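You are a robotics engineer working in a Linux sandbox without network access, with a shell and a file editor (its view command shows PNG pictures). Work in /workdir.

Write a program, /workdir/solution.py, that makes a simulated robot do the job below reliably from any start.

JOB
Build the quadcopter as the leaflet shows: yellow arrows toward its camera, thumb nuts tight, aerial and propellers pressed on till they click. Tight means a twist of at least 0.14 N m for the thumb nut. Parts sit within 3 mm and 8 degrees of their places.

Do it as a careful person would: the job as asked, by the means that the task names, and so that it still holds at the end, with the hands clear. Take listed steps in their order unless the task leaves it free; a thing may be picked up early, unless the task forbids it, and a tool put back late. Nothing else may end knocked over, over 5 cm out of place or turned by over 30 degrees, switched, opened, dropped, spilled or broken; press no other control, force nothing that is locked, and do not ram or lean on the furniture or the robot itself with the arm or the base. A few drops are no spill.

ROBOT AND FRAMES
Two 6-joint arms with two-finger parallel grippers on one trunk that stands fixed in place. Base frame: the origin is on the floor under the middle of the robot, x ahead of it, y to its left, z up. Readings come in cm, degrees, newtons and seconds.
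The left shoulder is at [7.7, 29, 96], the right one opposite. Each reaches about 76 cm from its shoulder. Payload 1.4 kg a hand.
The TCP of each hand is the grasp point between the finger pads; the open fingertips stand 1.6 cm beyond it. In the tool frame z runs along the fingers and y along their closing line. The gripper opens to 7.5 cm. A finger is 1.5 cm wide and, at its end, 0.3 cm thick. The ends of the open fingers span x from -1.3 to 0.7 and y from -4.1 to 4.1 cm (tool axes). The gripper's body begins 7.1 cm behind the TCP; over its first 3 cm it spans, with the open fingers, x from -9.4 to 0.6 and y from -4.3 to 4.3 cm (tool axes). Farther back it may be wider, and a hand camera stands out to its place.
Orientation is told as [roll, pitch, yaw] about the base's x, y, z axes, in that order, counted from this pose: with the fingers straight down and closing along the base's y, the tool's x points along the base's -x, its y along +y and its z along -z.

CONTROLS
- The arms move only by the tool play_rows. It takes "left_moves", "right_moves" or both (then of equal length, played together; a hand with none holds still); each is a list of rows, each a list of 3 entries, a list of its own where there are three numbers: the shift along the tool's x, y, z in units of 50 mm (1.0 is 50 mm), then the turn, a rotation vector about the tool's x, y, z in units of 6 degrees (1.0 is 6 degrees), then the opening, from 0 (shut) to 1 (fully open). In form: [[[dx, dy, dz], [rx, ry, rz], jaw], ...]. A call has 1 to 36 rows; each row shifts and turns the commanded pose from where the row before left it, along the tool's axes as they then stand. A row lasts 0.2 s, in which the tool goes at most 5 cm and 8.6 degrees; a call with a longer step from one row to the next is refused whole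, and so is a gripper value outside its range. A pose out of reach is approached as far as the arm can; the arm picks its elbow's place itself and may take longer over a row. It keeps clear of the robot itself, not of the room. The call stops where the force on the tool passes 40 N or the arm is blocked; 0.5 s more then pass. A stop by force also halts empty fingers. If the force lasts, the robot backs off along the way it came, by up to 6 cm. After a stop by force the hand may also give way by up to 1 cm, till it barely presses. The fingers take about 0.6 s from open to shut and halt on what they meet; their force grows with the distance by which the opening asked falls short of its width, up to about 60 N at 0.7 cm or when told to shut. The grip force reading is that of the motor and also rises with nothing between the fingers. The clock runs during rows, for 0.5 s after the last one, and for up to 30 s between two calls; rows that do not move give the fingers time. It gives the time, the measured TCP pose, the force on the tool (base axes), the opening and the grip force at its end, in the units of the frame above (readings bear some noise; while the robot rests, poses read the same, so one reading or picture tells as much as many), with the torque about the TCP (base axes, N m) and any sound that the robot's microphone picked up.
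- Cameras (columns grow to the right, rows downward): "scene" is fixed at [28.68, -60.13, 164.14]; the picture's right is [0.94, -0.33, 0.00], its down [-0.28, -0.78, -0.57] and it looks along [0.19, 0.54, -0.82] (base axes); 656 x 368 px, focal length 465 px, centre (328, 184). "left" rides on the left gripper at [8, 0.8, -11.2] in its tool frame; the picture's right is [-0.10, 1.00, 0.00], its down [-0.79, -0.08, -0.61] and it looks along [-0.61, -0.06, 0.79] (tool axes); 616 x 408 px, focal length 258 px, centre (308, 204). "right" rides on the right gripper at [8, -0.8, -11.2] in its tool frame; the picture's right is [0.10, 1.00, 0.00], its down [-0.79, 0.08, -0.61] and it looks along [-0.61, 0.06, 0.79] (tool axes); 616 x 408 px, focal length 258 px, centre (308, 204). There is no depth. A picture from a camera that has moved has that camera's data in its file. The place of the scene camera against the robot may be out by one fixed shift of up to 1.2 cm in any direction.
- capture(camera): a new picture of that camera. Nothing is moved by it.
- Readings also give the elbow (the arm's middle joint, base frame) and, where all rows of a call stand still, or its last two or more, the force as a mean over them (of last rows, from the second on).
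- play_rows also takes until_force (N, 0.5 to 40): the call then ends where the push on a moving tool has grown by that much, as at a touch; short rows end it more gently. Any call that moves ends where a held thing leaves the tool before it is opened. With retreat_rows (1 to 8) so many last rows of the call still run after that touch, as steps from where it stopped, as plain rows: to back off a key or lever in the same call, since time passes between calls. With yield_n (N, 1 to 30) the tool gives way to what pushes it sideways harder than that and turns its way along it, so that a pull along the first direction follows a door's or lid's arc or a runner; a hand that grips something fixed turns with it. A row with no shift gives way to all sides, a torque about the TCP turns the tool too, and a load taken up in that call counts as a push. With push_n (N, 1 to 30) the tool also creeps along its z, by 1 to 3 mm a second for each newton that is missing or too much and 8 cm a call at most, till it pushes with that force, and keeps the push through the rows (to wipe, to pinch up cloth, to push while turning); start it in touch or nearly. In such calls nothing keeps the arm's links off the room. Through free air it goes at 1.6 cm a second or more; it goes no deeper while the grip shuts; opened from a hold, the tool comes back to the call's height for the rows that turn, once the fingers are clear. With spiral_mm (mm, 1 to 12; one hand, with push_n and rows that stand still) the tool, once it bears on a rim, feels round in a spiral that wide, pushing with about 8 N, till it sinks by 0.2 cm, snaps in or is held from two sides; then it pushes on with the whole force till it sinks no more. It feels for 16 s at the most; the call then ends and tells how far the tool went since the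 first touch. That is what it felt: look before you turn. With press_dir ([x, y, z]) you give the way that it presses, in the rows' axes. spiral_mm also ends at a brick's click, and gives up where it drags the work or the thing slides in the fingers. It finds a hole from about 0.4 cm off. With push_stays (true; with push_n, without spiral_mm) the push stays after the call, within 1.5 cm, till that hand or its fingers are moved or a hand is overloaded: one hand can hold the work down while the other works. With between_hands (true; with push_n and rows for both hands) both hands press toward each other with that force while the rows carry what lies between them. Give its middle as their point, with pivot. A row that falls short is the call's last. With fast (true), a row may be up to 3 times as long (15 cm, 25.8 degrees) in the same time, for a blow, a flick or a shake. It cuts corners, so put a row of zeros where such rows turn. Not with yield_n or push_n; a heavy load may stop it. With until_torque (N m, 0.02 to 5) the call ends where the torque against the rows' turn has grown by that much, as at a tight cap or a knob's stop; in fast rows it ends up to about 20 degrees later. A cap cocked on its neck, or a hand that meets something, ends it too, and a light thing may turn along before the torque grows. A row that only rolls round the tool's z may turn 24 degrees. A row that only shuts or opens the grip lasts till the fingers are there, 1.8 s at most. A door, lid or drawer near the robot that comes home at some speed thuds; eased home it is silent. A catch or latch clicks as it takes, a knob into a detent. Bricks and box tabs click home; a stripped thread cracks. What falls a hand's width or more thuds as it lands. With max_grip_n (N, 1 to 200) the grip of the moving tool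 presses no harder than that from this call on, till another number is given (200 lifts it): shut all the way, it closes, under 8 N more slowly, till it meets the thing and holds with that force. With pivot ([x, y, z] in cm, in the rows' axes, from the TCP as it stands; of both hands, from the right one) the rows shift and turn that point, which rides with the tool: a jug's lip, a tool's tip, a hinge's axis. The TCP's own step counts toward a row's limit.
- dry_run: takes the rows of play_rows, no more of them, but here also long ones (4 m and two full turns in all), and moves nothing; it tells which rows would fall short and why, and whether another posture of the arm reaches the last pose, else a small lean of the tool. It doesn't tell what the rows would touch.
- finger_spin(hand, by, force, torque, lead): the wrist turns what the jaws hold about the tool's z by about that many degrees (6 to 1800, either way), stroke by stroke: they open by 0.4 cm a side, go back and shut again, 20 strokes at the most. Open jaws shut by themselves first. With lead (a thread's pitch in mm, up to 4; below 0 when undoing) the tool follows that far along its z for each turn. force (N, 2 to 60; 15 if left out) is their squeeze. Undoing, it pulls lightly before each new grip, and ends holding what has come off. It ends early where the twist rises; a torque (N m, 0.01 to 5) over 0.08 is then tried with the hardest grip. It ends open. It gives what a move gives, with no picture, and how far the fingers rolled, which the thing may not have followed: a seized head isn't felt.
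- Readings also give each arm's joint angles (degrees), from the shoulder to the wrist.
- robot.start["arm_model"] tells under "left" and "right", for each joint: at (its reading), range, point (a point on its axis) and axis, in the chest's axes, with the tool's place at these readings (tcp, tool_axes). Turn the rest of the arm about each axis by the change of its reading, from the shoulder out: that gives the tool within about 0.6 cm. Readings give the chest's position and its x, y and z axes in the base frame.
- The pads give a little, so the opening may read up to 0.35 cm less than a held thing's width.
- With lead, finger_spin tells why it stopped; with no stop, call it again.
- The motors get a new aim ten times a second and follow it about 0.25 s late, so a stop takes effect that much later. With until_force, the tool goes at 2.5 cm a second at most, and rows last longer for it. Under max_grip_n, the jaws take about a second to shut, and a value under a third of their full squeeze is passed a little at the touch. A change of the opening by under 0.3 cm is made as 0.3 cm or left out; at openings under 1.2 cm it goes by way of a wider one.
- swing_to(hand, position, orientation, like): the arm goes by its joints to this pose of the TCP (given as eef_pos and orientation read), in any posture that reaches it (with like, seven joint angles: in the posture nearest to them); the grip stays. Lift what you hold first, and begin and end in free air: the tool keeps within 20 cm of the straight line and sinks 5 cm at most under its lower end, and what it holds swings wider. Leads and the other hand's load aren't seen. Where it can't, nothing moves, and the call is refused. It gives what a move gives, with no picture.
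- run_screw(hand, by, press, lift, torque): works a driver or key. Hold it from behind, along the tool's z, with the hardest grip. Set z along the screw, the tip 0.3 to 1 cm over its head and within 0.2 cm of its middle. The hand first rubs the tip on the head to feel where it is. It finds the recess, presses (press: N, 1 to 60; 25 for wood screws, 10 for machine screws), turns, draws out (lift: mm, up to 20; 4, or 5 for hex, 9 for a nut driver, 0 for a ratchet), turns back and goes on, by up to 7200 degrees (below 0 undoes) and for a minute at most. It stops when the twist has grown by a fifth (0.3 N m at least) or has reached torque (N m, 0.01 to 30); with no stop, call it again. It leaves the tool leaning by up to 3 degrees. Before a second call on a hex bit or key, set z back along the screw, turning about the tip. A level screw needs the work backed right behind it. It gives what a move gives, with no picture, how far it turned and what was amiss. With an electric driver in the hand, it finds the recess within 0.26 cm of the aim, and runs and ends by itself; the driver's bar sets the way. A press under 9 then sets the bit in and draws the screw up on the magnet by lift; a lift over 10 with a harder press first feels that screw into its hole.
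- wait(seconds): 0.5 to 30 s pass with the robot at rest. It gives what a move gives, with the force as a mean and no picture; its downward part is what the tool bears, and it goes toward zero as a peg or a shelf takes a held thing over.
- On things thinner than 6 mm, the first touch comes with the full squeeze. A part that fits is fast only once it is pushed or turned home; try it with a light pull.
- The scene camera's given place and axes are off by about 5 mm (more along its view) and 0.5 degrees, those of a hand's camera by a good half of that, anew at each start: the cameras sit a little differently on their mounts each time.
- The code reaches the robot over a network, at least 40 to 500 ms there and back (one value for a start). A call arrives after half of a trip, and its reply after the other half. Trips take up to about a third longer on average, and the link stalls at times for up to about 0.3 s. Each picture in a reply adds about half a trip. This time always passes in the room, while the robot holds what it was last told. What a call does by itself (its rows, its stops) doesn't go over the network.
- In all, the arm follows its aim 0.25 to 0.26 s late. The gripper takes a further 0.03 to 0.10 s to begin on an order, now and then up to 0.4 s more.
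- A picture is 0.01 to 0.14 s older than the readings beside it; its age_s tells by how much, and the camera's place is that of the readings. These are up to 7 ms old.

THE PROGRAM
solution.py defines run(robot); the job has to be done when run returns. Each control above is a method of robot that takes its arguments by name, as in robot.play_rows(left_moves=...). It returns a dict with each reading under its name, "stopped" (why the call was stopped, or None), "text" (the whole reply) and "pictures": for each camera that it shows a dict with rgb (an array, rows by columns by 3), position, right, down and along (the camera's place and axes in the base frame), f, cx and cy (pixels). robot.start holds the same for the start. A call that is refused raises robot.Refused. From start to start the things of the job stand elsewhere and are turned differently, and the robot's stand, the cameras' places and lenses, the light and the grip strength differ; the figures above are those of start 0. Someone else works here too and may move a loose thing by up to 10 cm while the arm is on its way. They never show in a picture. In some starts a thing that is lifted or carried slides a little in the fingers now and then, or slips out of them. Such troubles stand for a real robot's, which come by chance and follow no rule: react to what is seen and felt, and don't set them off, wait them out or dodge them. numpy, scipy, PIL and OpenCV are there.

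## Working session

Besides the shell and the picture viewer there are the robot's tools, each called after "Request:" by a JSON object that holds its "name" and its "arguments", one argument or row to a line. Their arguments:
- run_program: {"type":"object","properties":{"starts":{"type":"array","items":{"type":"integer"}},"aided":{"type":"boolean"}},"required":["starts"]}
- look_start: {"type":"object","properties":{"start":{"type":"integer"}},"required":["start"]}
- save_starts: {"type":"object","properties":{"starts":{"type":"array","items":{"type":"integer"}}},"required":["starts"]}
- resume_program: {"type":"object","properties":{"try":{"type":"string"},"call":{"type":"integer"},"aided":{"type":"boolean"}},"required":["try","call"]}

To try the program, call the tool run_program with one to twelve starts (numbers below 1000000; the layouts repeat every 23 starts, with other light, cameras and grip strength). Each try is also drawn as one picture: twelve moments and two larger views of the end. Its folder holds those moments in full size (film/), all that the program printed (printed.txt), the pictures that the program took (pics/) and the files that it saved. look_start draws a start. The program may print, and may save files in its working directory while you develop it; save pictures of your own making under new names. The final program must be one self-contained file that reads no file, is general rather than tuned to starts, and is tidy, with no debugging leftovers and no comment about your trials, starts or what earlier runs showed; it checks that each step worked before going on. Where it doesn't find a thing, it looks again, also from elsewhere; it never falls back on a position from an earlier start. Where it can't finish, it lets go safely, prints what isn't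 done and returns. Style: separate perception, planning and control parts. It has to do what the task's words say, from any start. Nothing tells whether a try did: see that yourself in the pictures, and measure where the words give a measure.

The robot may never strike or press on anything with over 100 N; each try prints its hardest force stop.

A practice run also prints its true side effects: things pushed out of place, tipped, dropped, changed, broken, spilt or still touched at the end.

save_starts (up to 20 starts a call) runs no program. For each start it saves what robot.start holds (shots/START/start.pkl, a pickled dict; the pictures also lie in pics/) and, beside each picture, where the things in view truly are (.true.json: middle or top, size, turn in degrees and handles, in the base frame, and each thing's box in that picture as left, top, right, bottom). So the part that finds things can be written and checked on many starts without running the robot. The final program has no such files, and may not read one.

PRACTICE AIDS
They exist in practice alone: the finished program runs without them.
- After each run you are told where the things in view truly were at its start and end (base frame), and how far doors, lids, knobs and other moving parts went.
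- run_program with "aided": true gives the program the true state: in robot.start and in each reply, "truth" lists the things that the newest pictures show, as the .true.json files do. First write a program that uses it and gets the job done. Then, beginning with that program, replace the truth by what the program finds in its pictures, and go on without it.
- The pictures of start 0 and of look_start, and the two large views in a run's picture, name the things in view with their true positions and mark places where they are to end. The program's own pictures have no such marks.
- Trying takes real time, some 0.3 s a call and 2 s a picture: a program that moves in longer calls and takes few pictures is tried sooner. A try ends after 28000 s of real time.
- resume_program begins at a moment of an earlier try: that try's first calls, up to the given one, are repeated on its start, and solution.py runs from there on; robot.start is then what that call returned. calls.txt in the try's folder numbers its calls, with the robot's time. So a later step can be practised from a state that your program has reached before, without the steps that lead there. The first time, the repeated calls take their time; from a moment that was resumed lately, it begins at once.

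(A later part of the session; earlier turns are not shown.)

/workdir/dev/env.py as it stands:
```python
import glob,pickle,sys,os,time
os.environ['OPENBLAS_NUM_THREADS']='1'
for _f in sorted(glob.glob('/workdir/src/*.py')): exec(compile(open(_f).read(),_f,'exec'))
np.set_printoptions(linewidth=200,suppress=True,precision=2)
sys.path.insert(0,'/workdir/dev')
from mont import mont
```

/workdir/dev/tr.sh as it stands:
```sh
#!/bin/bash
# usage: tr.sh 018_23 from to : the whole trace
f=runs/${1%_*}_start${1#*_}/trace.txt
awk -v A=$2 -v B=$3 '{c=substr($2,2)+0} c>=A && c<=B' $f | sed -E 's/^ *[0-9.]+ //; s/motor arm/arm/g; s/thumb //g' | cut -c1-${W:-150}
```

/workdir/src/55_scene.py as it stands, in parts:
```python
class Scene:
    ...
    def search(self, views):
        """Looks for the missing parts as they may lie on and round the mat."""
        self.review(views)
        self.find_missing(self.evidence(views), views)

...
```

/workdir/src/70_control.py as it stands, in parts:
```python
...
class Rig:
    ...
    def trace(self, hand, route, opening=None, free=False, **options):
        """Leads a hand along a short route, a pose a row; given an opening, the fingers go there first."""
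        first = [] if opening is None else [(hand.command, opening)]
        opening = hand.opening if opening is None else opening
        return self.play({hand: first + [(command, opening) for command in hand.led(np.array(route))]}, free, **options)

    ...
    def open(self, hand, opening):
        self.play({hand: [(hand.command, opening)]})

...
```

```bash
cd /workdir; W=150 dev/tr.sh 018_34 659 700 | grep -v glide | head -30; echo ...; W=150 dev/tr.sh 018_34 804 895 | grep -v glide | grep -v travel | head -36
```

```text
#659 measure [0.43 0.44 0.39 0.33] [ 0.7 -1.2 -0.6 -0.8 1.3 -0.1] [ 0. -0.5 -0.2 -0. -1.2 -0.5] [-1. 1. -0.3 1.7 0.2 -0.1] [-0.6 -0. 0.2 0.1 1.1 0.2] 
#659 IN PLACE front left spacer [ 0.9 -0.8 -0.4 0.2 -0.9 149.9] 0.43
#659 IN PLACE front right spacer [ -0.6 -0.5 -0.4 -0.2 0.4 -119.9] 0.44
#659 IN PLACE rear right spacer [ -0.4 0.5 -0.4 -0.2 0. -90.6] 0.39
#659 IN PLACE rear left spacer [ 0.7 0.2 -0.3 0.4 0.2 74.4] 0.33
#659 INSPECTED 2 True
#659 MOVE controller deck right (67.6,-5.0,77.2) L50 b34 -> (40.7,-15.0,77.2) L50 b94 spot cost 10.5
#660 travel right True [ 3.5 -0.6 2.2 -0.1 -0.2 -0.4] other (44.3,40.0,95.8) L15 b-0
#661 refit controller deck 0.02 [-4.8 7.1 -0.3 0.3 -1.5 0.3]
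#661 LOST controller deck [68.08 -3.6 76.46]
#661 SEARCH [68.08 -3.6 76.46]
#662 travel left True [ 3.8 1.3 -1.6 0.3 0.2 0.2] other (67.5,-1.7,87.3) L19 b-76
#665 travel left True [ 1.4 -0.5 2.6 -0.4 -0.2 -0.1] other (59.5,-11.8,82.2) L32 b106
#668 travel left True [ 2.5 1.5 3.2 0.1 -0.1 0.1] other (59.7,-4.9,86.0) L48 b48
#670 SEARCHED [68.08 -3.6 76. ] gone [] found [('controller deck', array([68.51, -4.32, 76.55]), np.float64(1.0), 0.32)] missing []
#670 taken False w 7.48/3.00 
#670 MOVE controller deck right (67.0,-6.3,78.7) L50 b46 -> (40.5,-1.7,78.6) L50 b-45 spot cost 11.6
#671 travel right True [ 0.8 1.5 1.7 0.1 0. -0.1] other (44.2,39.9,95.7) L15 b0
#672 refit controller deck 0.07 [ 0.8 -0.2 0.5 -0.1 -0.1 -0.1]
#672 LOST controller deck [68.59 -4.34 76.6 ]
#672 SEARCH [68.59 -4.34 76.6 ]
#673 travel left True [ 3.1 2.1 3.8 -0.3 -0.1 0.3] other (65.1,-13.8,84.6) L45 b-4
#676 travel left True [ 2.3 0.8 0. -0.1 0. -0.2] other (65.2,-3.7,87.8) L9 b128
#679 travel left True [ 2.6 0.8 -0.1 -0.1 0. -0.2] other (59.4,-5.9,84.0) L39 b-57
#681 SEARCHED [68.59 -4.34 76. ] gone [] found [('controller deck', array([68.33, -4.2 , 76.69]), np.float64(1.0), 0.28)] missing []
#681 taken False w 7.48/1.52 
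#681 MOVE controller deck right (66.6,-5.8,78.8) L50 b29 -> (55.7,-12.8,78.6) L50 b99 spot cost 11.8
#682 travel right True [ 1.7 1.9 2. -0.1 -0.3 -0.4] other (30.3,48.1,100.0) L15 b-0
#683 refit controller deck 0.09 [ 3. -1.1 -1.1 -0.1 -0.8 -0.6]
#687 refit controller deck 0.13 [-1.5 0.4 2. -0.3 0.5 0.5]
...
#804 SEARCHED [68.55 -4.09 76. ] gone [] found [('controller deck', array([68.51, -4.3 , 76.55]), np.float64(1.0), 0.33)] missing []
#804 taken False w 7.46/3.00 
#804 MOVE controller deck right (67.0,-6.3,78.6) L50 b47 -> (51.6,13.1,78.6) L50 b64 spot cost 13.5
#806 refit controller deck 0.09 [ 0.8 -1.1 -0.6 -2.4 0.6 -1. ]
#814 taken True w 1.32/1.52 [ 1.7 -0.3 -1.7 -0.2 -1.4 -1.1]
#815 !! stopped in row 5 (right hand): the held thing left the tool; the commanded pose is now the measured one
#818 SEARCH [66.58 -3.36 84.6 ]
#827 SEARCHED [66.58 -3.36 76. ] gone [] found [('controller deck', array([70.82, -4.45, 76.55]), np.float64(1.0), 0.28)] missing []
#833 measure [0.43 0.42 0.32 0.33] [-0.3 1.1 0. 0.2 -0.8 0.2] [ 0.8 0.2 -0.1 -0.6 -0.6 -0.1] [ 0.7 -0.5 0.2 -0.9 -0.2 -0.3] [ 0.4 0.2 -0.1 0.1 -1.5 -0
#833 IN PLACE front left spacer [ 0.6 0.3 -0.4 -0.8 -1.4 150.1] 0.43
#833 IN PLACE front right spacer [ 0.1 -0.4 -0.5 0.2 -0.6 -120. ] 0.42
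#833 IN PLACE rear right spacer [ 0.3 0. -0.2 -0.7 -0.9 -91. ] 0.32
#833 IN PLACE rear left spacer [ 1.1 0.4 -0.4 -0.5 -1.2 74.3] 0.33
#833 INSPECTED 2 True
#833 MOVE controller deck right (68.8,-5.8,78.5) L55 b20 -> (50.1,14.3,78.4) L55 b44 spot cost 12.9
#835 refit controller deck 0.04 [ 2.1 -0.5 -0.1 0.3 0.2 1.3]
#835 LOST controller deck [71.04 -4.51 76.54]
#835 SEARCH [71.04 -4.51 76.54]
#844 SEARCHED [71.04 -4.51 76. ] gone [] found [('controller deck', array([70.76, -4.38, 76.58]), np.float64(1.0), 0.31)] missing []
#844 taken False w 7.50/1.52 
#844 MOVE controller deck right (68.8,-5.6,78.7) L50 b14 -> (55.6,10.7,78.6) L50 b39 spot cost 13.8
#846 refit controller deck 0.27 [ 0.7 -0. 0. 0.1 -0.1 -0.3]
#850 refit controller deck 0.30 [ 1.5 -0.5 0.8 -0.1 -0.4 0.2]
#850 taken False w 3.28/1.52 
#850 MOVE controller deck right (68.9,-5.7,78.7) L50 b14 -> (53.1,14.5,78.6) L50 b54 spot cost 13.6
#852 refit controller deck 0.22 [-0.1 -1.4 -0.9 -0.2 -0.4 -0.3]
#856 refit controller deck 0.30 [-0. 1.5 0.5 0.2 0.3 0.2]
#856 taken False w 4.36/1.52 
#856 MOVE controller deck right (68.9,-5.6,78.7) L51 b14 -> (55.2,-13.8,78.6) L50 b82 spot cost 13.6
#858 refit controller deck 0.15 [-1.8 -2.4 0.2 0.1 0.1 -0.2]
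#862 refit controller deck 0.30 [ 1.5 1. -0. -0.1 0.2 0.3]
#862 taken False w 4.36/1.52 
#862 MOVE controller deck right (68.9,-5.8,78.7) L50 b14 -> (54.7,10.1,78.6) L50 b51 spot cost 13.6
#864 refit controller deck 0.18 [-0.4 -0. -0.5 0.3 0.2 -0.4]
#868 refit controller deck 0.29 [ 0.5 0.1 1.2 -0.1 -0.7 0.5]
#868 taken False w 4.36/1.52 
```

```bash
cd /workdir; python3 dev/show.py 018_34 661 672 806 835 846 849 >/dev/null 2>&1; W=150 dev/tr.sh 018_34 845 850
```

```text
#845 travel right True [ 1.5 -2.5 2.8 -0. -0.1 0.1] other (44.3,39.9,95.5) L14 b-0
#846 refit controller deck 0.27 [ 0.7 -0. 0. 0.1 -0.1 -0.3]
#847 glide [ -1. 2.5 -16.9 0.1 0. -0.3] miss [-0.6 1.3 1.5 0.2 0.1 0.1] F [0.5 0.5 1.1] 
#849 glide [ 0. 0. 30. 0. 0. 0.] miss [-0.4 -1.4 -2.8 0. -0.1 -0.1] F [-0.5 0.2 0.2] 
#850 refit controller deck 0.30 [ 1.5 -0.5 0.8 -0.1 -0.4 0.2]
#850 taken False w 3.28/1.52 
#850 MOVE controller deck right (68.9,-5.7,78.7) L50 b14 -> (53.1,14.5,78.6) L50 b54 spot cost 13.6
```

View /tmp/m.png

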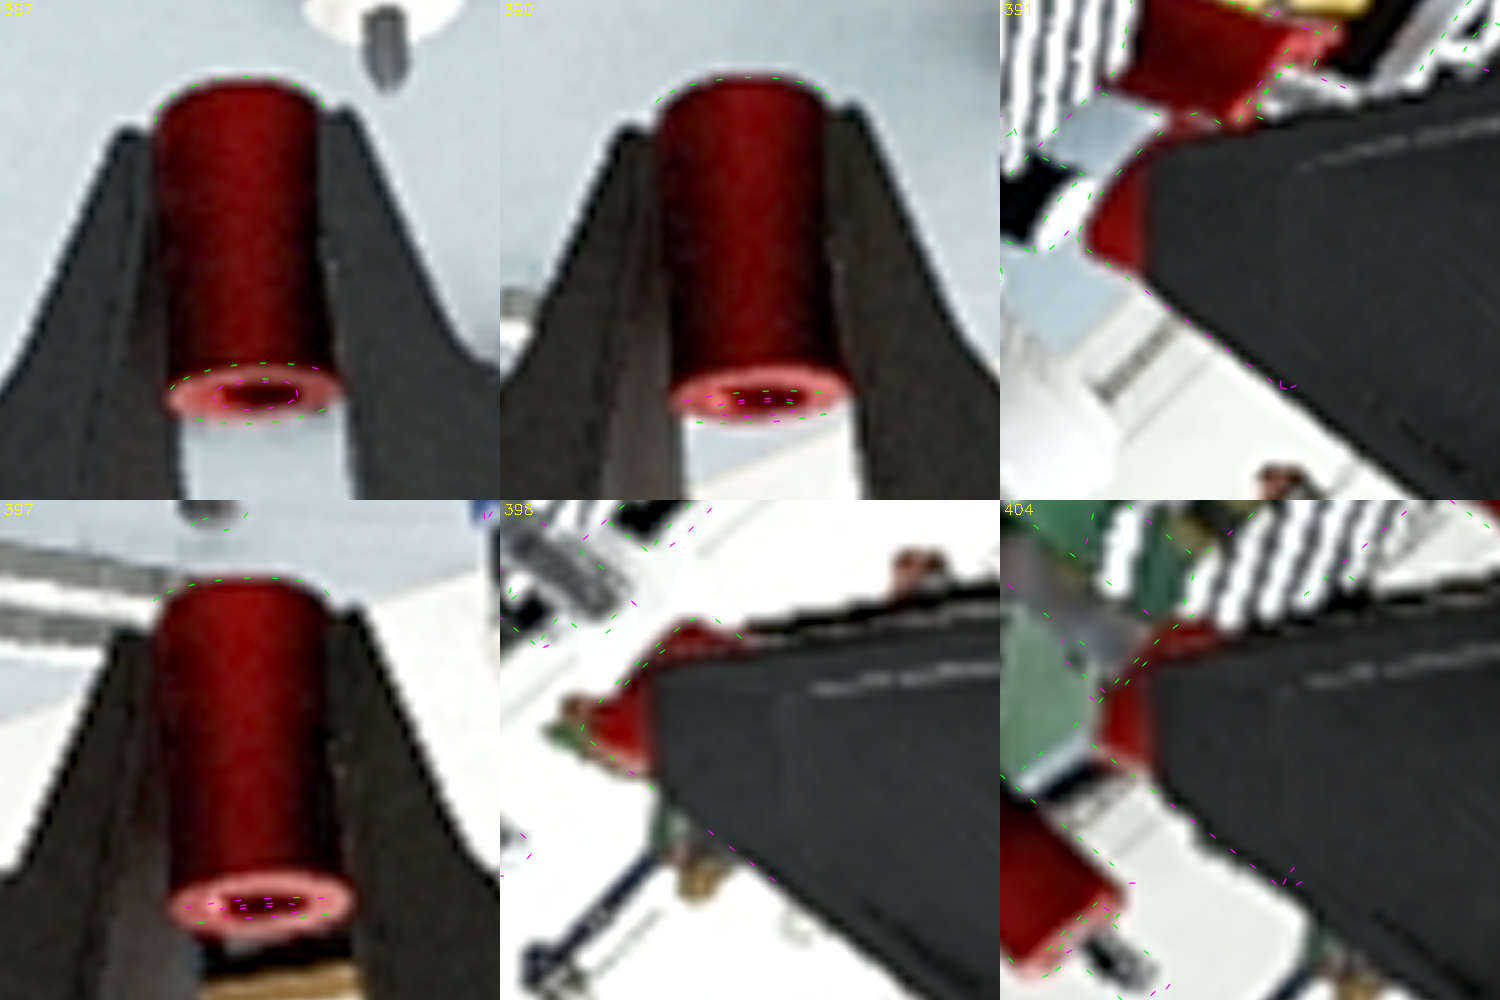

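```bash
cd /workdir; python3 dev/show.py 018_34 661 672 806 835 846 848 2>&1 | tail -3; sed -n '/^def agreement/,/^def /p' src/50_find.py
```

```text
def agreement(body, views, bodies):
    """How well the colours and the edges in the views bear the body out, from 0 to 1."""
    colours, materials, edges = [], [], []
    for view in views:
        stage = Stage(view, bodies)
        pixels, own, _ = shown_skin(stage, body)
        outline = Outline(stage, body, 2)
        if len(pixels) and len(outline.rows):
            colours.append(shares(view.colours(pixels[None])[0], own))
            materials.append(own)
            edges.append(outline.misses(0.8)[2][outline.clear])
    if not colours:
        return 0.0
    colours, materials, edges = map(np.concatenate, (colours, materials, edges))
    known = materials != MIXED
    if not known.any() or not len(edges):
        return 0.0
    return float(np.average(colours[known], weights=np.bincount(materials)[materials[known]] ** -0.4) * edges.mean())


def clash(a, b):
```

View /tmp/m.png

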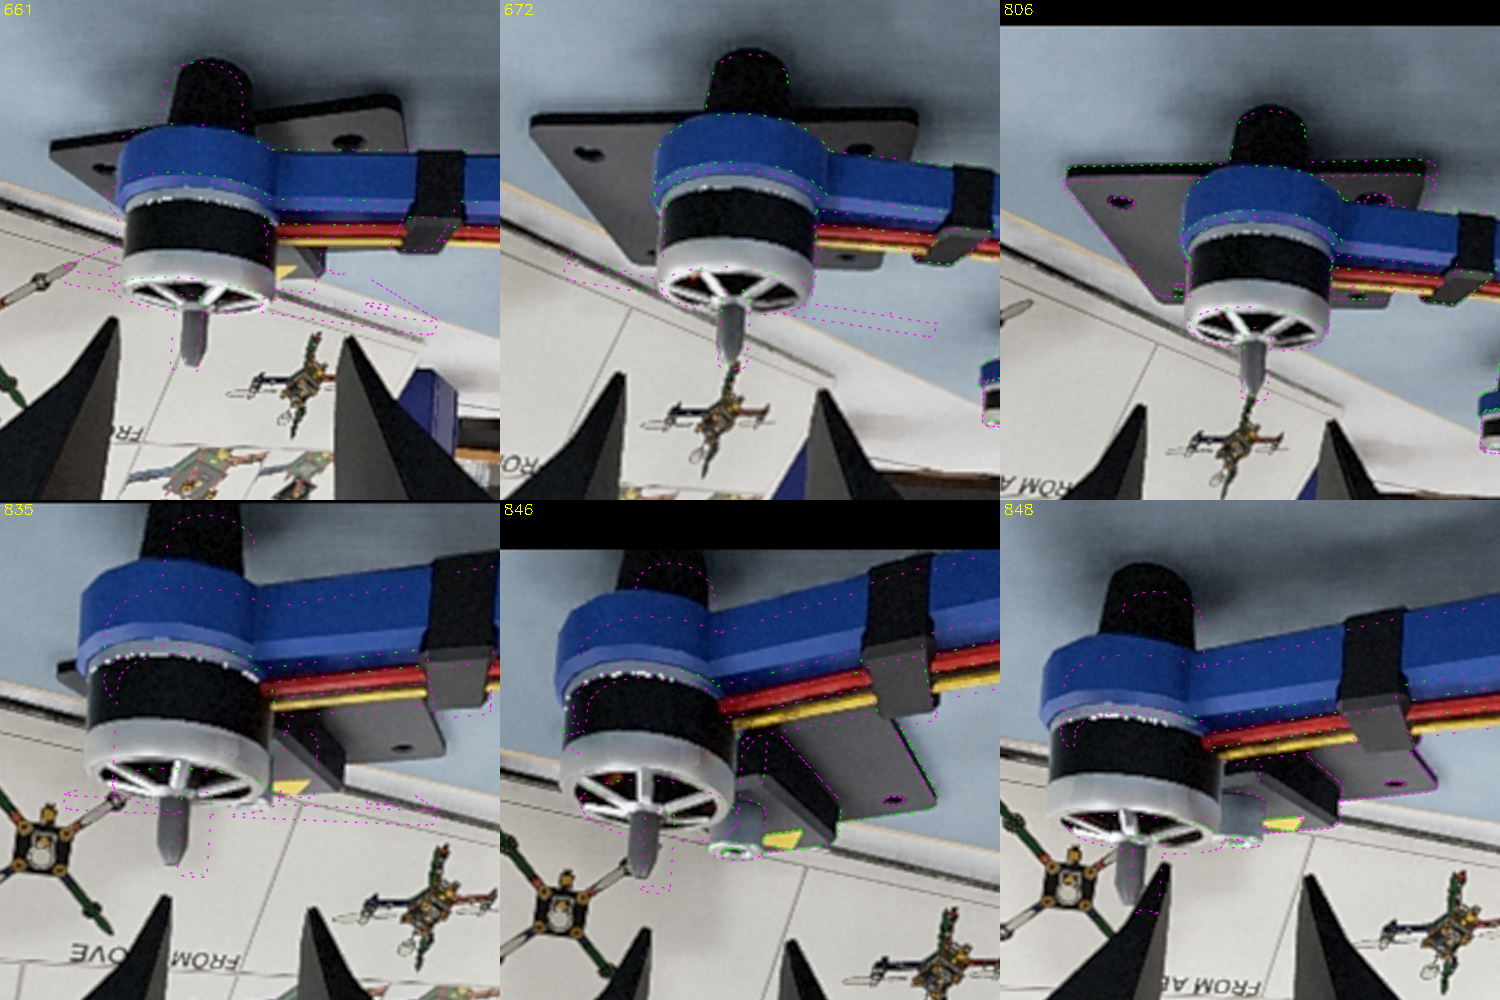

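```bash
cd /workdir; cat > /tmp/tf.py <<'E'
import re,glob,sys
for f in sorted(glob.glob(f'runs/{sys.argv[1]}_start*/trace.txt')):
    n=f.split('start')[1].split('/')[0]
    if n in sys.argv[2:]: continue
    L=[l.rstrip() for l in open(f)];i0=0;ok=0
    for i,l in enumerate(L):
        if ' MOVE ' in l and 'NO MOVE' not in l: i0=i
        if 'taken False' in l:
            seg=L[i0:i+1];m=re.search(r'#(\d+) MOVE (.*?) (left|right) (\(.*?\) L-?\d+ b-?\d+)',seg[0])
            if 'deck' in m.group(2) and n=='34': continue
            sc=[re.search(r'refit .*? ([\d.]+) \[',x).group(1) for x in seg if ' refit ' in x][:1]
            g=sum(' glide ' in x for x in seg);w=re.search(r'w ([\d./]+)',l).group(1)
            why='travel' if any('!! travel' in x for x in seg[:3]) and not sc else 'lost' if g==0 and any('LOST' in x for x in seg) else 'unlike' if g==0 else 'second' if g==2 else 'miss/grip'
            last=[re.search(r'miss (\[.*?\])',x).group(1) for x in seg if ' glide ' in x][-2:-1] if why=='miss/grip' else [re.search(r'(\[.*?\])',x).group(1) for x in seg if ' refit ' in x][:1] if why=='unlike' else ''
            print(n,m.group(1),m.group(2).split()[-1][:6],m.group(3)[0],m.group(4),why,*sc,w if why=='miss/grip' else '',*last)
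E
python3 /tmp/tf.py 018
```

```text
23 228 board l (66.4,6.5,77.2) L40 b-23 second 0.27 
23 234 board l (66.7,6.3,77.5) L45 b-13 second 0.18 
23 606 arm l (59.5,-2.3,77.3) L46 b-44 second 0.41 
23 973 arm l (43.8,-9.5,77.0) L49 b-30 second 0.40 
23 1007 arm r (58.2,6.5,77.4) L50 b45 second 0.35 
23 1064 arm l (63.1,12.2,79.7) L53 b-76 miss/grip 0.37 4.46/2.72 [-0.7 -0.3 1.2 0.2 0.1 -0.2]
23 1076 arm l (63.8,11.4,79.6) L56 b-70 miss/grip 0.15 7.50/2.72 [-1.2 -1. -1.8 -0.2 0.1 0.1]
23 1149 arm l (63.7,10.3,77.5) L41 b-63 second 0.43 
23 1283 arm l (48.5,-3.2,77.2) L45 b32 second 0.23 
23 1289 arm l (48.7,-3.2,77.2) L44 b32 second 0.24 
23 1364 arm l (46.9,-5.0,77.6) L25 b33 lost 0.04 
23 1542 arm l (62.8,11.3,79.5) L50 b13 unlike 0.11  [ 9.3 -6.5 -4.6 -74.6 -67.8 -13. ]
23 1750 arm l (63.8,12.5,77.4) L46 b-64 unlike 0.28  [ -11.6 -5.2 3.4 -120.6 -92.9 -12.6]
23 1752 arm l (63.1,11.1,77.7) L38 b-51 miss/grip 0.29 2.51/1.55 [ 3.5 -1.3 7.7 -0.7 -0.9 -0.2]
23 1764 arm l (64.8,10.0,77.7) L43 b-62 unlike 0.43  [-8.3 11.1 2.3 -5.5 -0.1 -5.4]
23 1766 arm l (64.4,10.5,77.4) L48 b-67 miss/grip 0.48 2.51/1.55 [-9.1 -0.1 -8.8 -1.1 1.6 -0.5]
23 1779 arm l (64.1,9.9,77.5) L47 b-66 miss/grip 0.42 7.50/1.55 [10.9 -1.6 16. -1.1 -2.9 0.1]
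23 1946 arm l (43.9,12.5,77.4) L20 b-36 miss/grip 0.49 3.24/1.56 [-0.9 0.7 -0.9 0.1 0.2 0.1]
23 2022 arm l (63.8,10.0,77.5) L45 b-70 unlike 0.50  [ 4.8 -4.8 -0.2 1.6 0.1 -0.7]
23 2074 arm l (63.4,10.1,77.7) L43 b-68 second 0.51 
23 2128 arm l (63.6,9.9,77.7) L43 b-70 unlike 0.44  [ 8.5 -3.3 -0.3 1.1 0.1 -0.3]
23 2180 arm l (63.4,9.9,77.8) L43 b-69 unlike 0.47  [ 9.1 -2.7 -1.3 0.1 -0.5 -0.7]
24 105 arm l (40.6,33.2,77.7) L11 b-97 miss/grip 0.55 3.30/1.56 [-0.3 0. 0.6 0. 0. 0.2]
24 117 arm l (40.5,32.0,77.5) L35 b83 miss/grip 0.40 7.49/1.56 [ 2.4 0.3 1.7 -0.2 -0.6 0.2]
24 216 arm l (53.6,20.8,77.3) L19 b-3 miss/grip 0.44 3.30/1.56 [-0.3 -0.4 -0.1 0. 0.3 0.1]
24 736 deck l (48.2,26.7,77.3) L35 b-105 lost 0.00 
24 1367 propel l (52.8,-17.9,76.8) L52 b-60 second 0.50 
24 1373 propel l (52.6,-18.1,76.9) L53 b-58 second 0.45 
24 1379 propel l (52.6,-18.0,76.9) L54 b-59 second 0.46 
24 1385 propel l (52.6,-17.9,76.9) L53 b-59 second 0.47 
24 1391 propel r (52.7,-18.1,76.9) L52 b-58 second 0.40 
24 1397 propel r (52.6,-20.0,77.2) L41 b-1 second 0.39 
24 1486 propel r (59.3,-42.6,77.1) L-20 b-128 miss/grip 0.38 4.86/2.00 [ 0.4 -2.1 3.7 -0.1 -0. -0.1]
25 62 arm l (39.1,25.4,77.3) L19 b-92 miss/grip 0.53 3.30/1.56 [-0. -0.2 0. -0.1 0. -0. ]
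25 1216 aerial l (66.8,2.0,77.4) L49 b-58 unlike 0.14  [ 4. -6.2 -0.1 0.2 -0.2 1.1]
25 1218 aerial l (67.1,1.4,77.4) L49 b-57 unlike 0.15  [ 5.1 5.7 0. -0.1 -0.1 0.2]
25 1220 aerial l (67.5,1.9,77.3) L54 b-45 second 0.24 
25 1226 aerial l (67.3,1.1,77.5) L51 b-45 lost 0.08 
25 1237 aerial r (51.8,-16.4,81.3) L64 b-53 lost 0.02 
25 1248 aerial l (66.7,1.9,77.1) L53 b-57 unlike 0.20  [-9.7 -7.2 -2.1 5.9 1.8 1.3]
25 1250 aerial r (64.5,-1.0,79.1) L52 b48 miss/grip 0.11 7.50/1.49 [ 2.6 0.4 3.5 0.4 -0.8 -0.2]
25 1270 aerial l (66.6,2.1,77.7) L47 b-58 second 0.18 
25 1276 aerial l (67.4,2.3,77.2) L53 b-57 second 0.13 
25 1282 aerial l (67.4,1.3,77.1) L50 b-41 lost 0.08 
25 1311 aerial r (39.1,-17.3,77.5) L-37 b111 unlike 0.38  [-14.3 -6.3 1.1 -2.5 0.7 -14.5]
25 1386 propel r (43.2,-40.3,76.6) L55 b-18 unlike 0.12  [ -7.8 3. 14.9 -33. -82.4 1.1]
25 1500 propel r (43.0,-40.5,76.4) L66 b-6 miss/grip 0.13 7.50/1.57 [-0. 0.3 -0.1 0.3 0.1 0.1]
25 1520 propel r (34.8,-27.0,77.0) L25 b-88 unlike 0.19  [-2.2 -3.4 -0.5 -6.1 -5.9 -0.3]
25 1522 propel r (34.7,-28.6,77.2) L28 b91 unlike 0.21  [ 2.3 4.5 -0.4 2. -7.9 0.4]
25 1524 propel r (34.6,-28.2,76.9) L30 b91 unlike 0.22  [ 0.5 -8.1 -0.7 1.2 -3.2 -0.5]
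25 1526 propel r (34.5,-29.1,76.9) L36 b91 miss/grip 0.23 7.48/1.57 [ 0.8 1.9 1.3 0.5 -0.3 0.2]
25 1583 propel r (43.3,-40.7,76.5) L65 b-6 miss/grip 0.12 2.09/1.57 [ 0.4 0.2 -1. -0. 0. -0.1]
25 1594 propel r (46.2,-42.1,77.1) L17 b69 lost 0.03 
26 114 arm l (37.1,29.5,77.6) L11 b-103 miss/grip 0.56 3.26/1.56 [-0.9 -0.4 -1. -0.1 0.3 0. ]
26 191 arm l (68.9,7.8,77.1) L50 b-48 second 0.15 
26 231 arm r (46.4,6.5,77.1) L-9 b158 miss/grip 0.37 3.26/1.56 [ 0. 1.3 3.2 0. -0. 0.1]
26 467 deck l (55.7,6.8,77.2) L45 b-57 lost 0.09 
26 1284 aerial l (64.9,19.5,77.3) L-26 b107 miss/grip 0.40 2.35/0.60 [ 1.1 0.4 0.3 -0. -0.1 -0.1]
26 1367 propel r (35.5,-43.5,76.8) L-53 b-150 miss/grip 0.41 3.30/1.57 [-0.5 0.2 0. 0.2 0. 0.1]
26 1379 propel r (35.6,-43.4,76.8) L-53 b-155 miss/grip 0.41 7.50/1.57 [-0.4 0.6 0.2 0.1 0.2 -0.1]
26 1399 propel r (36.0,-42.3,76.8) L53 b-4 second 0.17 
26 1405 propel r (35.7,-42.1,76.7) L62 b-4 unlike 0.17  [ 0.8 2.7 14.2 -10.9 -85.9 4.2]
26 1537 propel r (35.9,-42.2,76.5) L63 b-4 unlike 0.22  [ -2.5 3.2 15.6 -7.4 -86.3 0.5]
26 1575 propel r (35.9,-42.2,76.5) L63 b-4 unlike 0.18  [ 4. 1.4 14.3 -6.9 -83.3 1. ]
26 1613 propel r (36.1,-42.3,76.6) L63 b-4 unlike 0.21  [ -4.9 3.2 15.9 -7.2 -86.3 -0.2]
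26 1651 propel r (35.7,-42.5,76.5) L64 b8 unlike 0.12  [-10.1 -7.4 4.1 -0.9 -3.7 2.6]
26 1653 propel r (35.0,-43.1,77.2) L47 b-2 unlike 0.13  [ 6.6 8.6 -2.9 1.1 3.3 -3.1]
26 1655 propel r (35.4,-42.4,76.6) L64 b7 unlike 0.11  [ -3.8 0.1 11. -12.7 -78. -2.7]
28 73 arm l (58.7,41.2,77.7) L46 b-57 lost 0.03 
28 998 nut r (39.7,-21.8,77.5) L38 b-36 unlike 0.18  [10.1 -5.2 -0.6 -0.5 -1.4 3. ]
28 1000 nut r (35.7,-11.2,76.9) L47 b-11 unlike 0.22  [ 6.9 -4.3 -0.3 1.2 0.9 2.5]
28 1391 nut l (44.3,-9.2,77.2) L32 b20 unlike 0.22  [ 8.5 -2.2 -0.2 1. -2.3 -4.6]
28 1421 nut l (53.0,4.8,83.1) L31 b-37 lost 0.01 
29 36 aerial r (69.1,-4.6,78.1) L52 b50 miss/grip 0.26 4.30/1.49 [-10.3 0. -17.4 -0. 0.9 1.5]
29 48 arm l (40.7,28.3,77.6) L56 b-79 unlike 0.13  [-4.1 -7. -2.7 -2. -0.6 2.1]
29 92 arm l (40.6,23.7,77.5) L17 b91 unlike 0.44  [ 2.6 9.2 2.7 1.9 0.4 -1.9]
29 973 nut r (56.3,-43.8,77.1) L19 b14 lost 0.00 
29 1358 nut r (51.9,-5.4,82.9) L-9 b132 unlike 0.27  [-6.1 -4.8 -0.3 1.3 8. 23.2]
31 1258 nut l (53.0,-4.1,83.0) L43 b-65 second 0.47 
31 1294 nut r (51.3,-4.8,83.4) L33 b23 unlike 0.31  [ 4.6 5.6 1.6 1.2 -1. -0.2]
31 1474 nut r (44.3,-6.5,77.2) L-16 b149 unlike 
31 1478 nut r (44.4,-6.3,77.2) L-21 b119 unlike 
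31 1482 nut r (44.2,-6.2,77.1) L-31 b134 unlike 
31 1486 nut l (43.8,-6.2,77.1) L36 b-31 miss/grip 0.20 7.48/2.10 [ 3.6 -9.7 26.2 -1.5 -1. -0.7]
31 1592 nut r (46.7,-19.4,80.9) L44 b50 lost 0.02 
32 62 arm l (55.9,35.7,77.8) L11 b-90 miss/grip 0.51 3.22/1.56 [ 0.5 0.6 0.7 0. -0.1 -0.2]
32 91 arm r (42.4,6.8,76.8) L54 b39 second 0.34 
32 97 arm r (42.5,6.9,76.9) L54 b39 second 0.34 
32 103 arm r (42.5,6.9,76.8) L55 b39 second 0.32 
32 109 arm r (42.6,6.8,76.8) L55 b39 second 0.33 
32 189 arm r (48.6,-9.9,77.1) L8 b-53 unlike 0.31  [-9.7 -9.7 2.9 -1.6 -3. -9.7]
32 596 spacer l (53.6,-0.9,80.3) L35 b-28 second 0.25 
34 54 arm l (55.9,38.4,77.3) L46 b-79 miss/grip 0.41 4.40/1.56 [-2.5 0.2 -4.7 -0.3 0.7 0. ]
34 94 aerial l (70.4,9.0,77.5) L52 b-9 second 0.17 
34 209 arm r (48.3,-3.9,77.2) L18 b-33 unlike 0.34  [ 7.6 -3.5 2. -1.7 -1.7 1.6]
```

```bash
cd /workdir; for a in "24 105 117" "25 62 73" "32 62 73"; do set -- $a; W=130 dev/tr.sh 018_$1 $2 $3 | tail -n +3 | grep -v measure; done; cat dev/j.py
```

```text
#105 FITTED rear left blue arm False
#105 MOVE blue arm left (40.6,33.2,77.7) L11 b-97 -> (47.0,5.1,77.1) L18 b-3 spot cost 9.1
#106 travel left True [ 0.1 -0.6 2.2 0.4 -0.4 -0. ] other (43.9,-40.0,96.0) L15 b0
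#107 refit blue arm 0.55 [-1.2 -0.4 0.8 0.7 0.3 0.1]
#108 glide [ -1.1 -0.1 -16.1 0.3 0.6 0.1] miss [ 0.7 0.1 -0.6 -0. -0.3 -0.1] F [-0.9 -0.8 0.7] 
#110 glide [ -1.1 -2.5 -14.3 0.2 0.2 -0. ] miss [ 0.1 -0.2 0.6 -0.1 0.3 0. ] F [-2.7 0.2 1.8] 
#111 glide [-0.1 0.2 -1.6 0.1 -0.3 -0. ] miss [ 1.1 -0.1 1.4 0. -0.1 -0. ] F [ 1.1 1.1 -0.4] 
#112 glide [-1.1 0.1 -1.4 -0. 0.1 0. ] miss [-1.3 0.8 -2.3 -0.2 0.1 0.2] F [0.7 1.3 0.5] 
#113 glide [ 1.3 -0.8 2.3 0.2 -0.1 -0.2] miss [-0.3 0. 0.6 0. 0. 0.2] F [-1.1 0.4 -1.4] 
#116 glide [ 0. 0. 30. -0. -0. 0.] miss [ 0.3 -0.4 -0.5 -0. 0. -0. ] F [-0.1 -0.2 -0.2] 
#117 refit blue arm 0.55 [ 1.3 -0.7 0.1 -0.1 -0.1 -0. ]
#117 taken False w 3.30/1.56 
#117 MOVE blue arm left (40.5,32.0,77.5) L35 b83 -> (37.6,-12.7,77.0) L27 b-84 spot cost 9.9
#62 FITTED rear left blue arm False
#62 MOVE blue arm left (39.1,25.4,77.3) L19 b-92 -> (41.0,11.7,77.1) L18 b67 spot cost 8.3
#63 travel left True [-0.5 1.3 2.6 0.2 -0.2 0.1] other (43.9,-40.0,95.6) L15 b0
#64 refit blue arm 0.53 [-0.1 -0.2 0.9 0.9 -0.6 0.2]
#65 glide [ 0.3 -2. -16.6 0.7 -0.4 0.1] miss [ 1. -0.4 -0.4 -0. -0.1 -0.3] F [0.8 0.6 2.1] 
#67 glide [-1. 0.3 -1.5 0.3 0.6 0.1] miss [-0.2 -1. -1.1 -0. 0. -0. ] F [-2.4 0.4 0.9] 
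#68 glide [ 0.2 -3.3 -11.9 0. -0. 0. ] miss [ 0.8 0.8 0.5 -0.1 0. -0. ] F [0.2 1.3 1.2] 
#69 glide [-0.8 -0.8 -1.5 0.1 -0. 0. ] miss [-0. -0.2 0. -0.1 0. -0. ] F [0.5 1.2 2.4] 
#72 glide [ 0. 0. 30. -0. -0. 0.] miss [-0.1 0.5 0.5 0.2 -0.2 -0. ] F [-0.5 -0.4 -1.3] 
#73 refit blue arm 0.53 [ 0.5 1.1 0.8 -0.4 -1.2 0.2]
#73 taken False w 3.30/1.56 
#73 MOVE blue arm left (39.1,24.8,77.7) L-29 b88 -> (48.0,13.4,77.4) L-28 b-139 spot cost 8.5
#62 FITTED rear left blue arm False
#62 MOVE blue arm left (55.9,35.7,77.8) L11 b-90 -> (44.8,5.0,77.1) L18 b34 spot cost 10.9
#63 travel left True [-2.5 0.2 0.5 -0.2 0.4 0.2] other (44.1,-39.8,95.7) L15 b0
#64 refit blue arm 0.51 [ 0.6 -0.4 0.6 0.6 -1.4 0.1]
#65 glide [ 2.6 -0.9 -14.4 0.8 -1.8 -0.1] miss [ 4. -1.2 4.9 0. -0.9 -0.2] F [-0.8 -1.2 -0.5] 
#67 glide [-4.2 1.2 -6.5 0.4 1.3 0.1] miss [-0.1 -1.2 -2.6 -0.1 0.1 0. ] F [-7.9 -0.2 -0.2] 
#68 glide [ 0.4 -1.2 -10.4 0.1 -0.1 -0. ] miss [0.1 0.9 0.5 0.1 0.1 0.2] F [-0.5 0.8 -0.3] 
#69 glide [-0.1 -0.9 -1.5 -0.1 -0.1 -0.2] miss [ 0.5 0.6 0.7 0. -0.1 -0.2] F [2.6 0.3 0.1] 
#72 glide [ 0. 0. 30. -0. -0. -0.] miss [-0.4 0.5 -0.5 -0.1 0.2 0.1] F [-9. -1. -0.5] 
#73 refit blue arm 0.53 [-1.5 0.5 -0.5 -0.2 0.3 0.5]
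#73 taken False w 3.22/1.56 
#73 MOVE blue arm left (55.8,37.9,77.9) L-10 b-89 -> (43.8,7.9,76.9) L-2 b39 spot cost 11.8
# j.py run side call... : readings
import pickle,sys,numpy as np
np.set_printoptions(linewidth=200,suppress=True,precision=1)
a=sys.argv[1];L=pickle.load(open(f'/workdir/runs/{a.split("_")[0]}_start{a.split("_")[1]}/log.pkl','rb'));k=sys.argv[2]
for c in sys.argv[3:]:
  for c in (range(int(c.split('-')[0]),int(c.split('-')[1])+1) if '-' in c else [int(c)]):
    n,kw,d=L[c]
    if k+'_eef_pos' not in d or n=='capture': continue
    rows=kw.get(k+'_moves',[]);s=np.sum([np.r_[np.array(r[0])*50,np.array(r[1])*6] for r in rows],0) if rows else ''
    print(c,len(rows),s,'|',np.array(d[k+'_eef_pos']),np.delete(d[k+'_joint angles'],2),'w',d[k+'_width'],'F',np.array(d[k+'_ft_force']),(d['stopped'] or '')[:30])
```

```bash
cd /workdir; python3 dev/show.py 018_24 1369 1371 2>&1 | tail -3; cp /tmp/m.png /tmp/a.png;  python3 dev/show.py 018_32 93 95 2>&1 | tail -3; cp /tmp/m.png /tmp/b.png; python3 dev/show.py 018_26 1401 1407 2>&1 | tail -3; python3 -c "
import cv2,numpy as np
cv2.imwrite('/tmp/m.png',np.vstack([cv2.imread(f) for f in ('/tmp/a.png','/tmp/b.png','/tmp/m.png')]))"
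```

```text
(no output)
```

View /tmp/m.png

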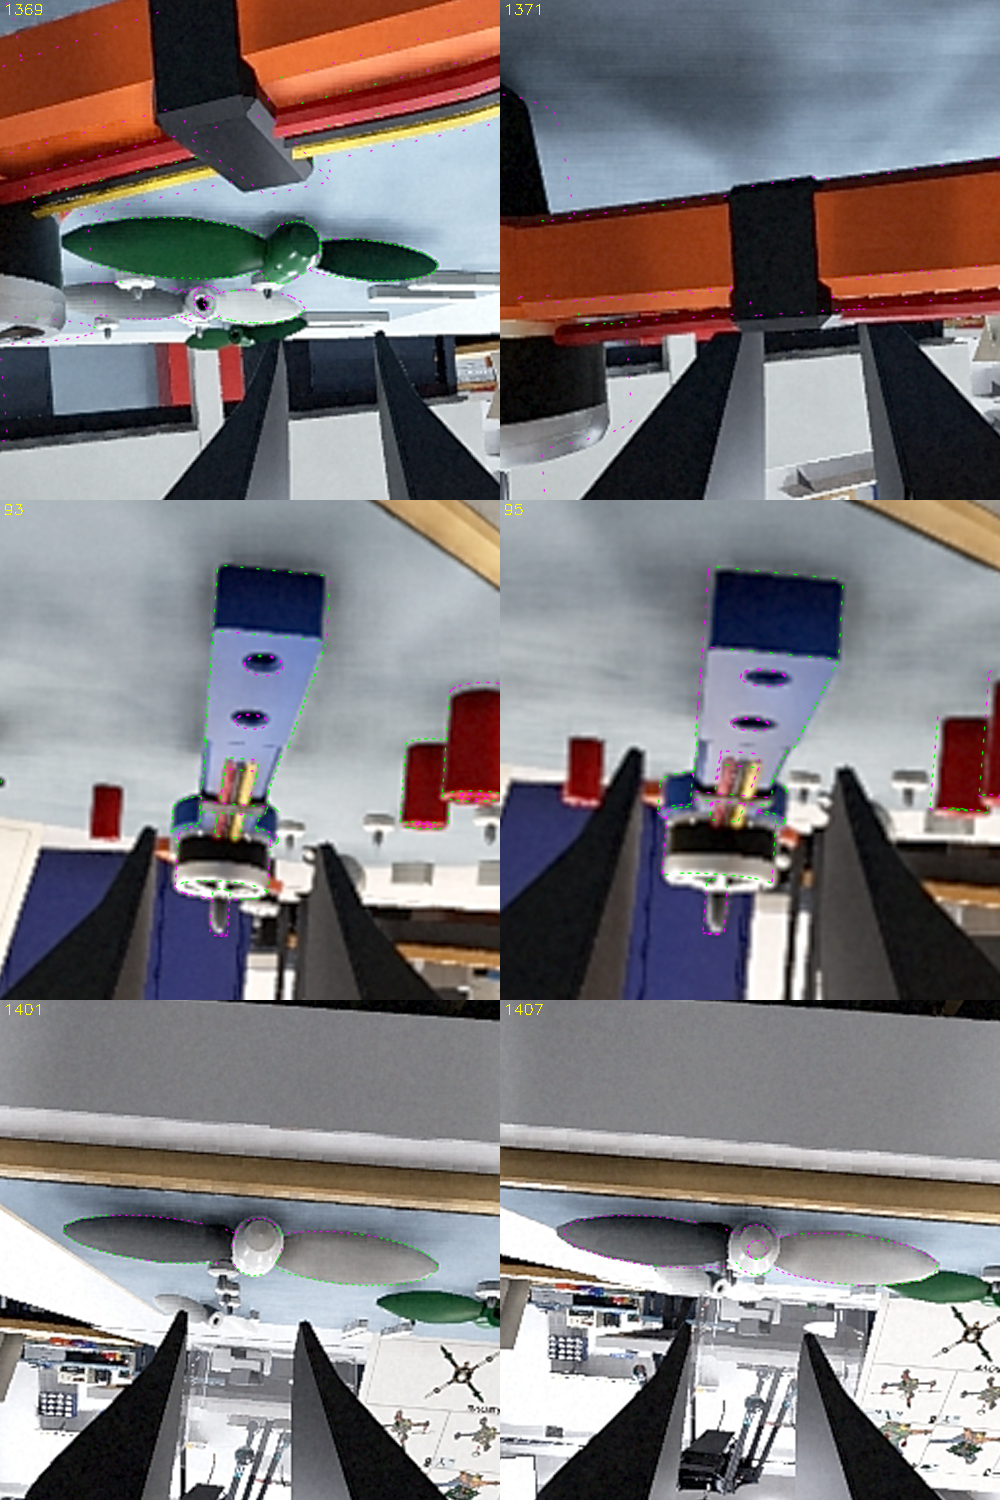

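```bash
cd /workdir; python3 dev/j.py 018_24 left 113-115;  python3 dev/j.py 018_25 left 69-71; python3 dev/j.py 018_32 left 69-71
```

```text
113 2 [-1.   4.4 -7.3 -0.8  0.5  0.2] | [41.5 33.2 77.9] [  -2.2   30.6  113.7   35.2   81.8 -100.7] w 3.2 F [-1.1  0.4 -1.4] 
114 4 [0. 0. 0. 0. 0. 0.] | [41.6 33.3 78. ] [  -2.2   30.6  113.5   35.3   81.8 -100.7] w 2.18 F [-0.6  0.9 -0.3] 
115 1 [0. 0. 0. 0. 0. 0.] | [41.7 33.3 78. ] [  -2.1   30.6  113.5   35.3   81.8 -100.6] w 3.3 F [0.4 0.4 0.1] 
69 2 [-0.2 -0.7  1.5 -0.   0.1 -0. ] | [40.  24.6 77.3] [  7.4  28.3 119.   28.4  72.2 -85.8] w 3.21 F [0.5 1.2 2.4] 
70 4 [0. 0. 0. 0. 0. 0.] | [40.  24.6 77.3] [  7.5  28.3 118.9  28.4  72.3 -85.9] w 2.2 F [-0.3  0.4  1. ] 
71 1 [0. 0. 0. 0. 0. 0.] | [39.9 24.6 77.3] [  7.7  28.4 118.9  28.4  72.4 -85.7] w 3.3 F [-0.9  0.7  0.6] 
69 2 [-2.2  2.7 -5.2 -0.9 -0.2  0.5] | [55.2 35.5 77.6] [ -4.9  62.4  55.3  64.2  79.5 -95.3] w 3.22 F [2.6 0.3 0.1] 
70 4 [0. 0. 0. 0. 0. 0.] | [55.1 35.5 77.6] [ -4.9  62.4  55.4  64.3  79.5 -95.2] w 2.13 F [ 1.8  0.8 -0.2] 
71 1 [0. 0. 0. 0. 0. 0.] | [55.1 35.5 77.6] [ -4.9  62.4  55.4  64.3  79.5 -95.2] w 3.22 F [0.8 0.5 0.6] 
```

```bash
cd /workdir; python3 dev/show.py 018_24 109 117 2>&1 | tail -3; cp /tmp/m.png /tmp/a.png;  python3 dev/show.py 018_32 66 73 2>&1 | tail -3;  python3 -c "
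import cv2,numpy as np
cv2.imwrite('/tmp/m.png',np.vstack([cv2.imread(f) for f in ('/tmp/a.png','/tmp/m.png')]))"
```

```text
(no output)
```

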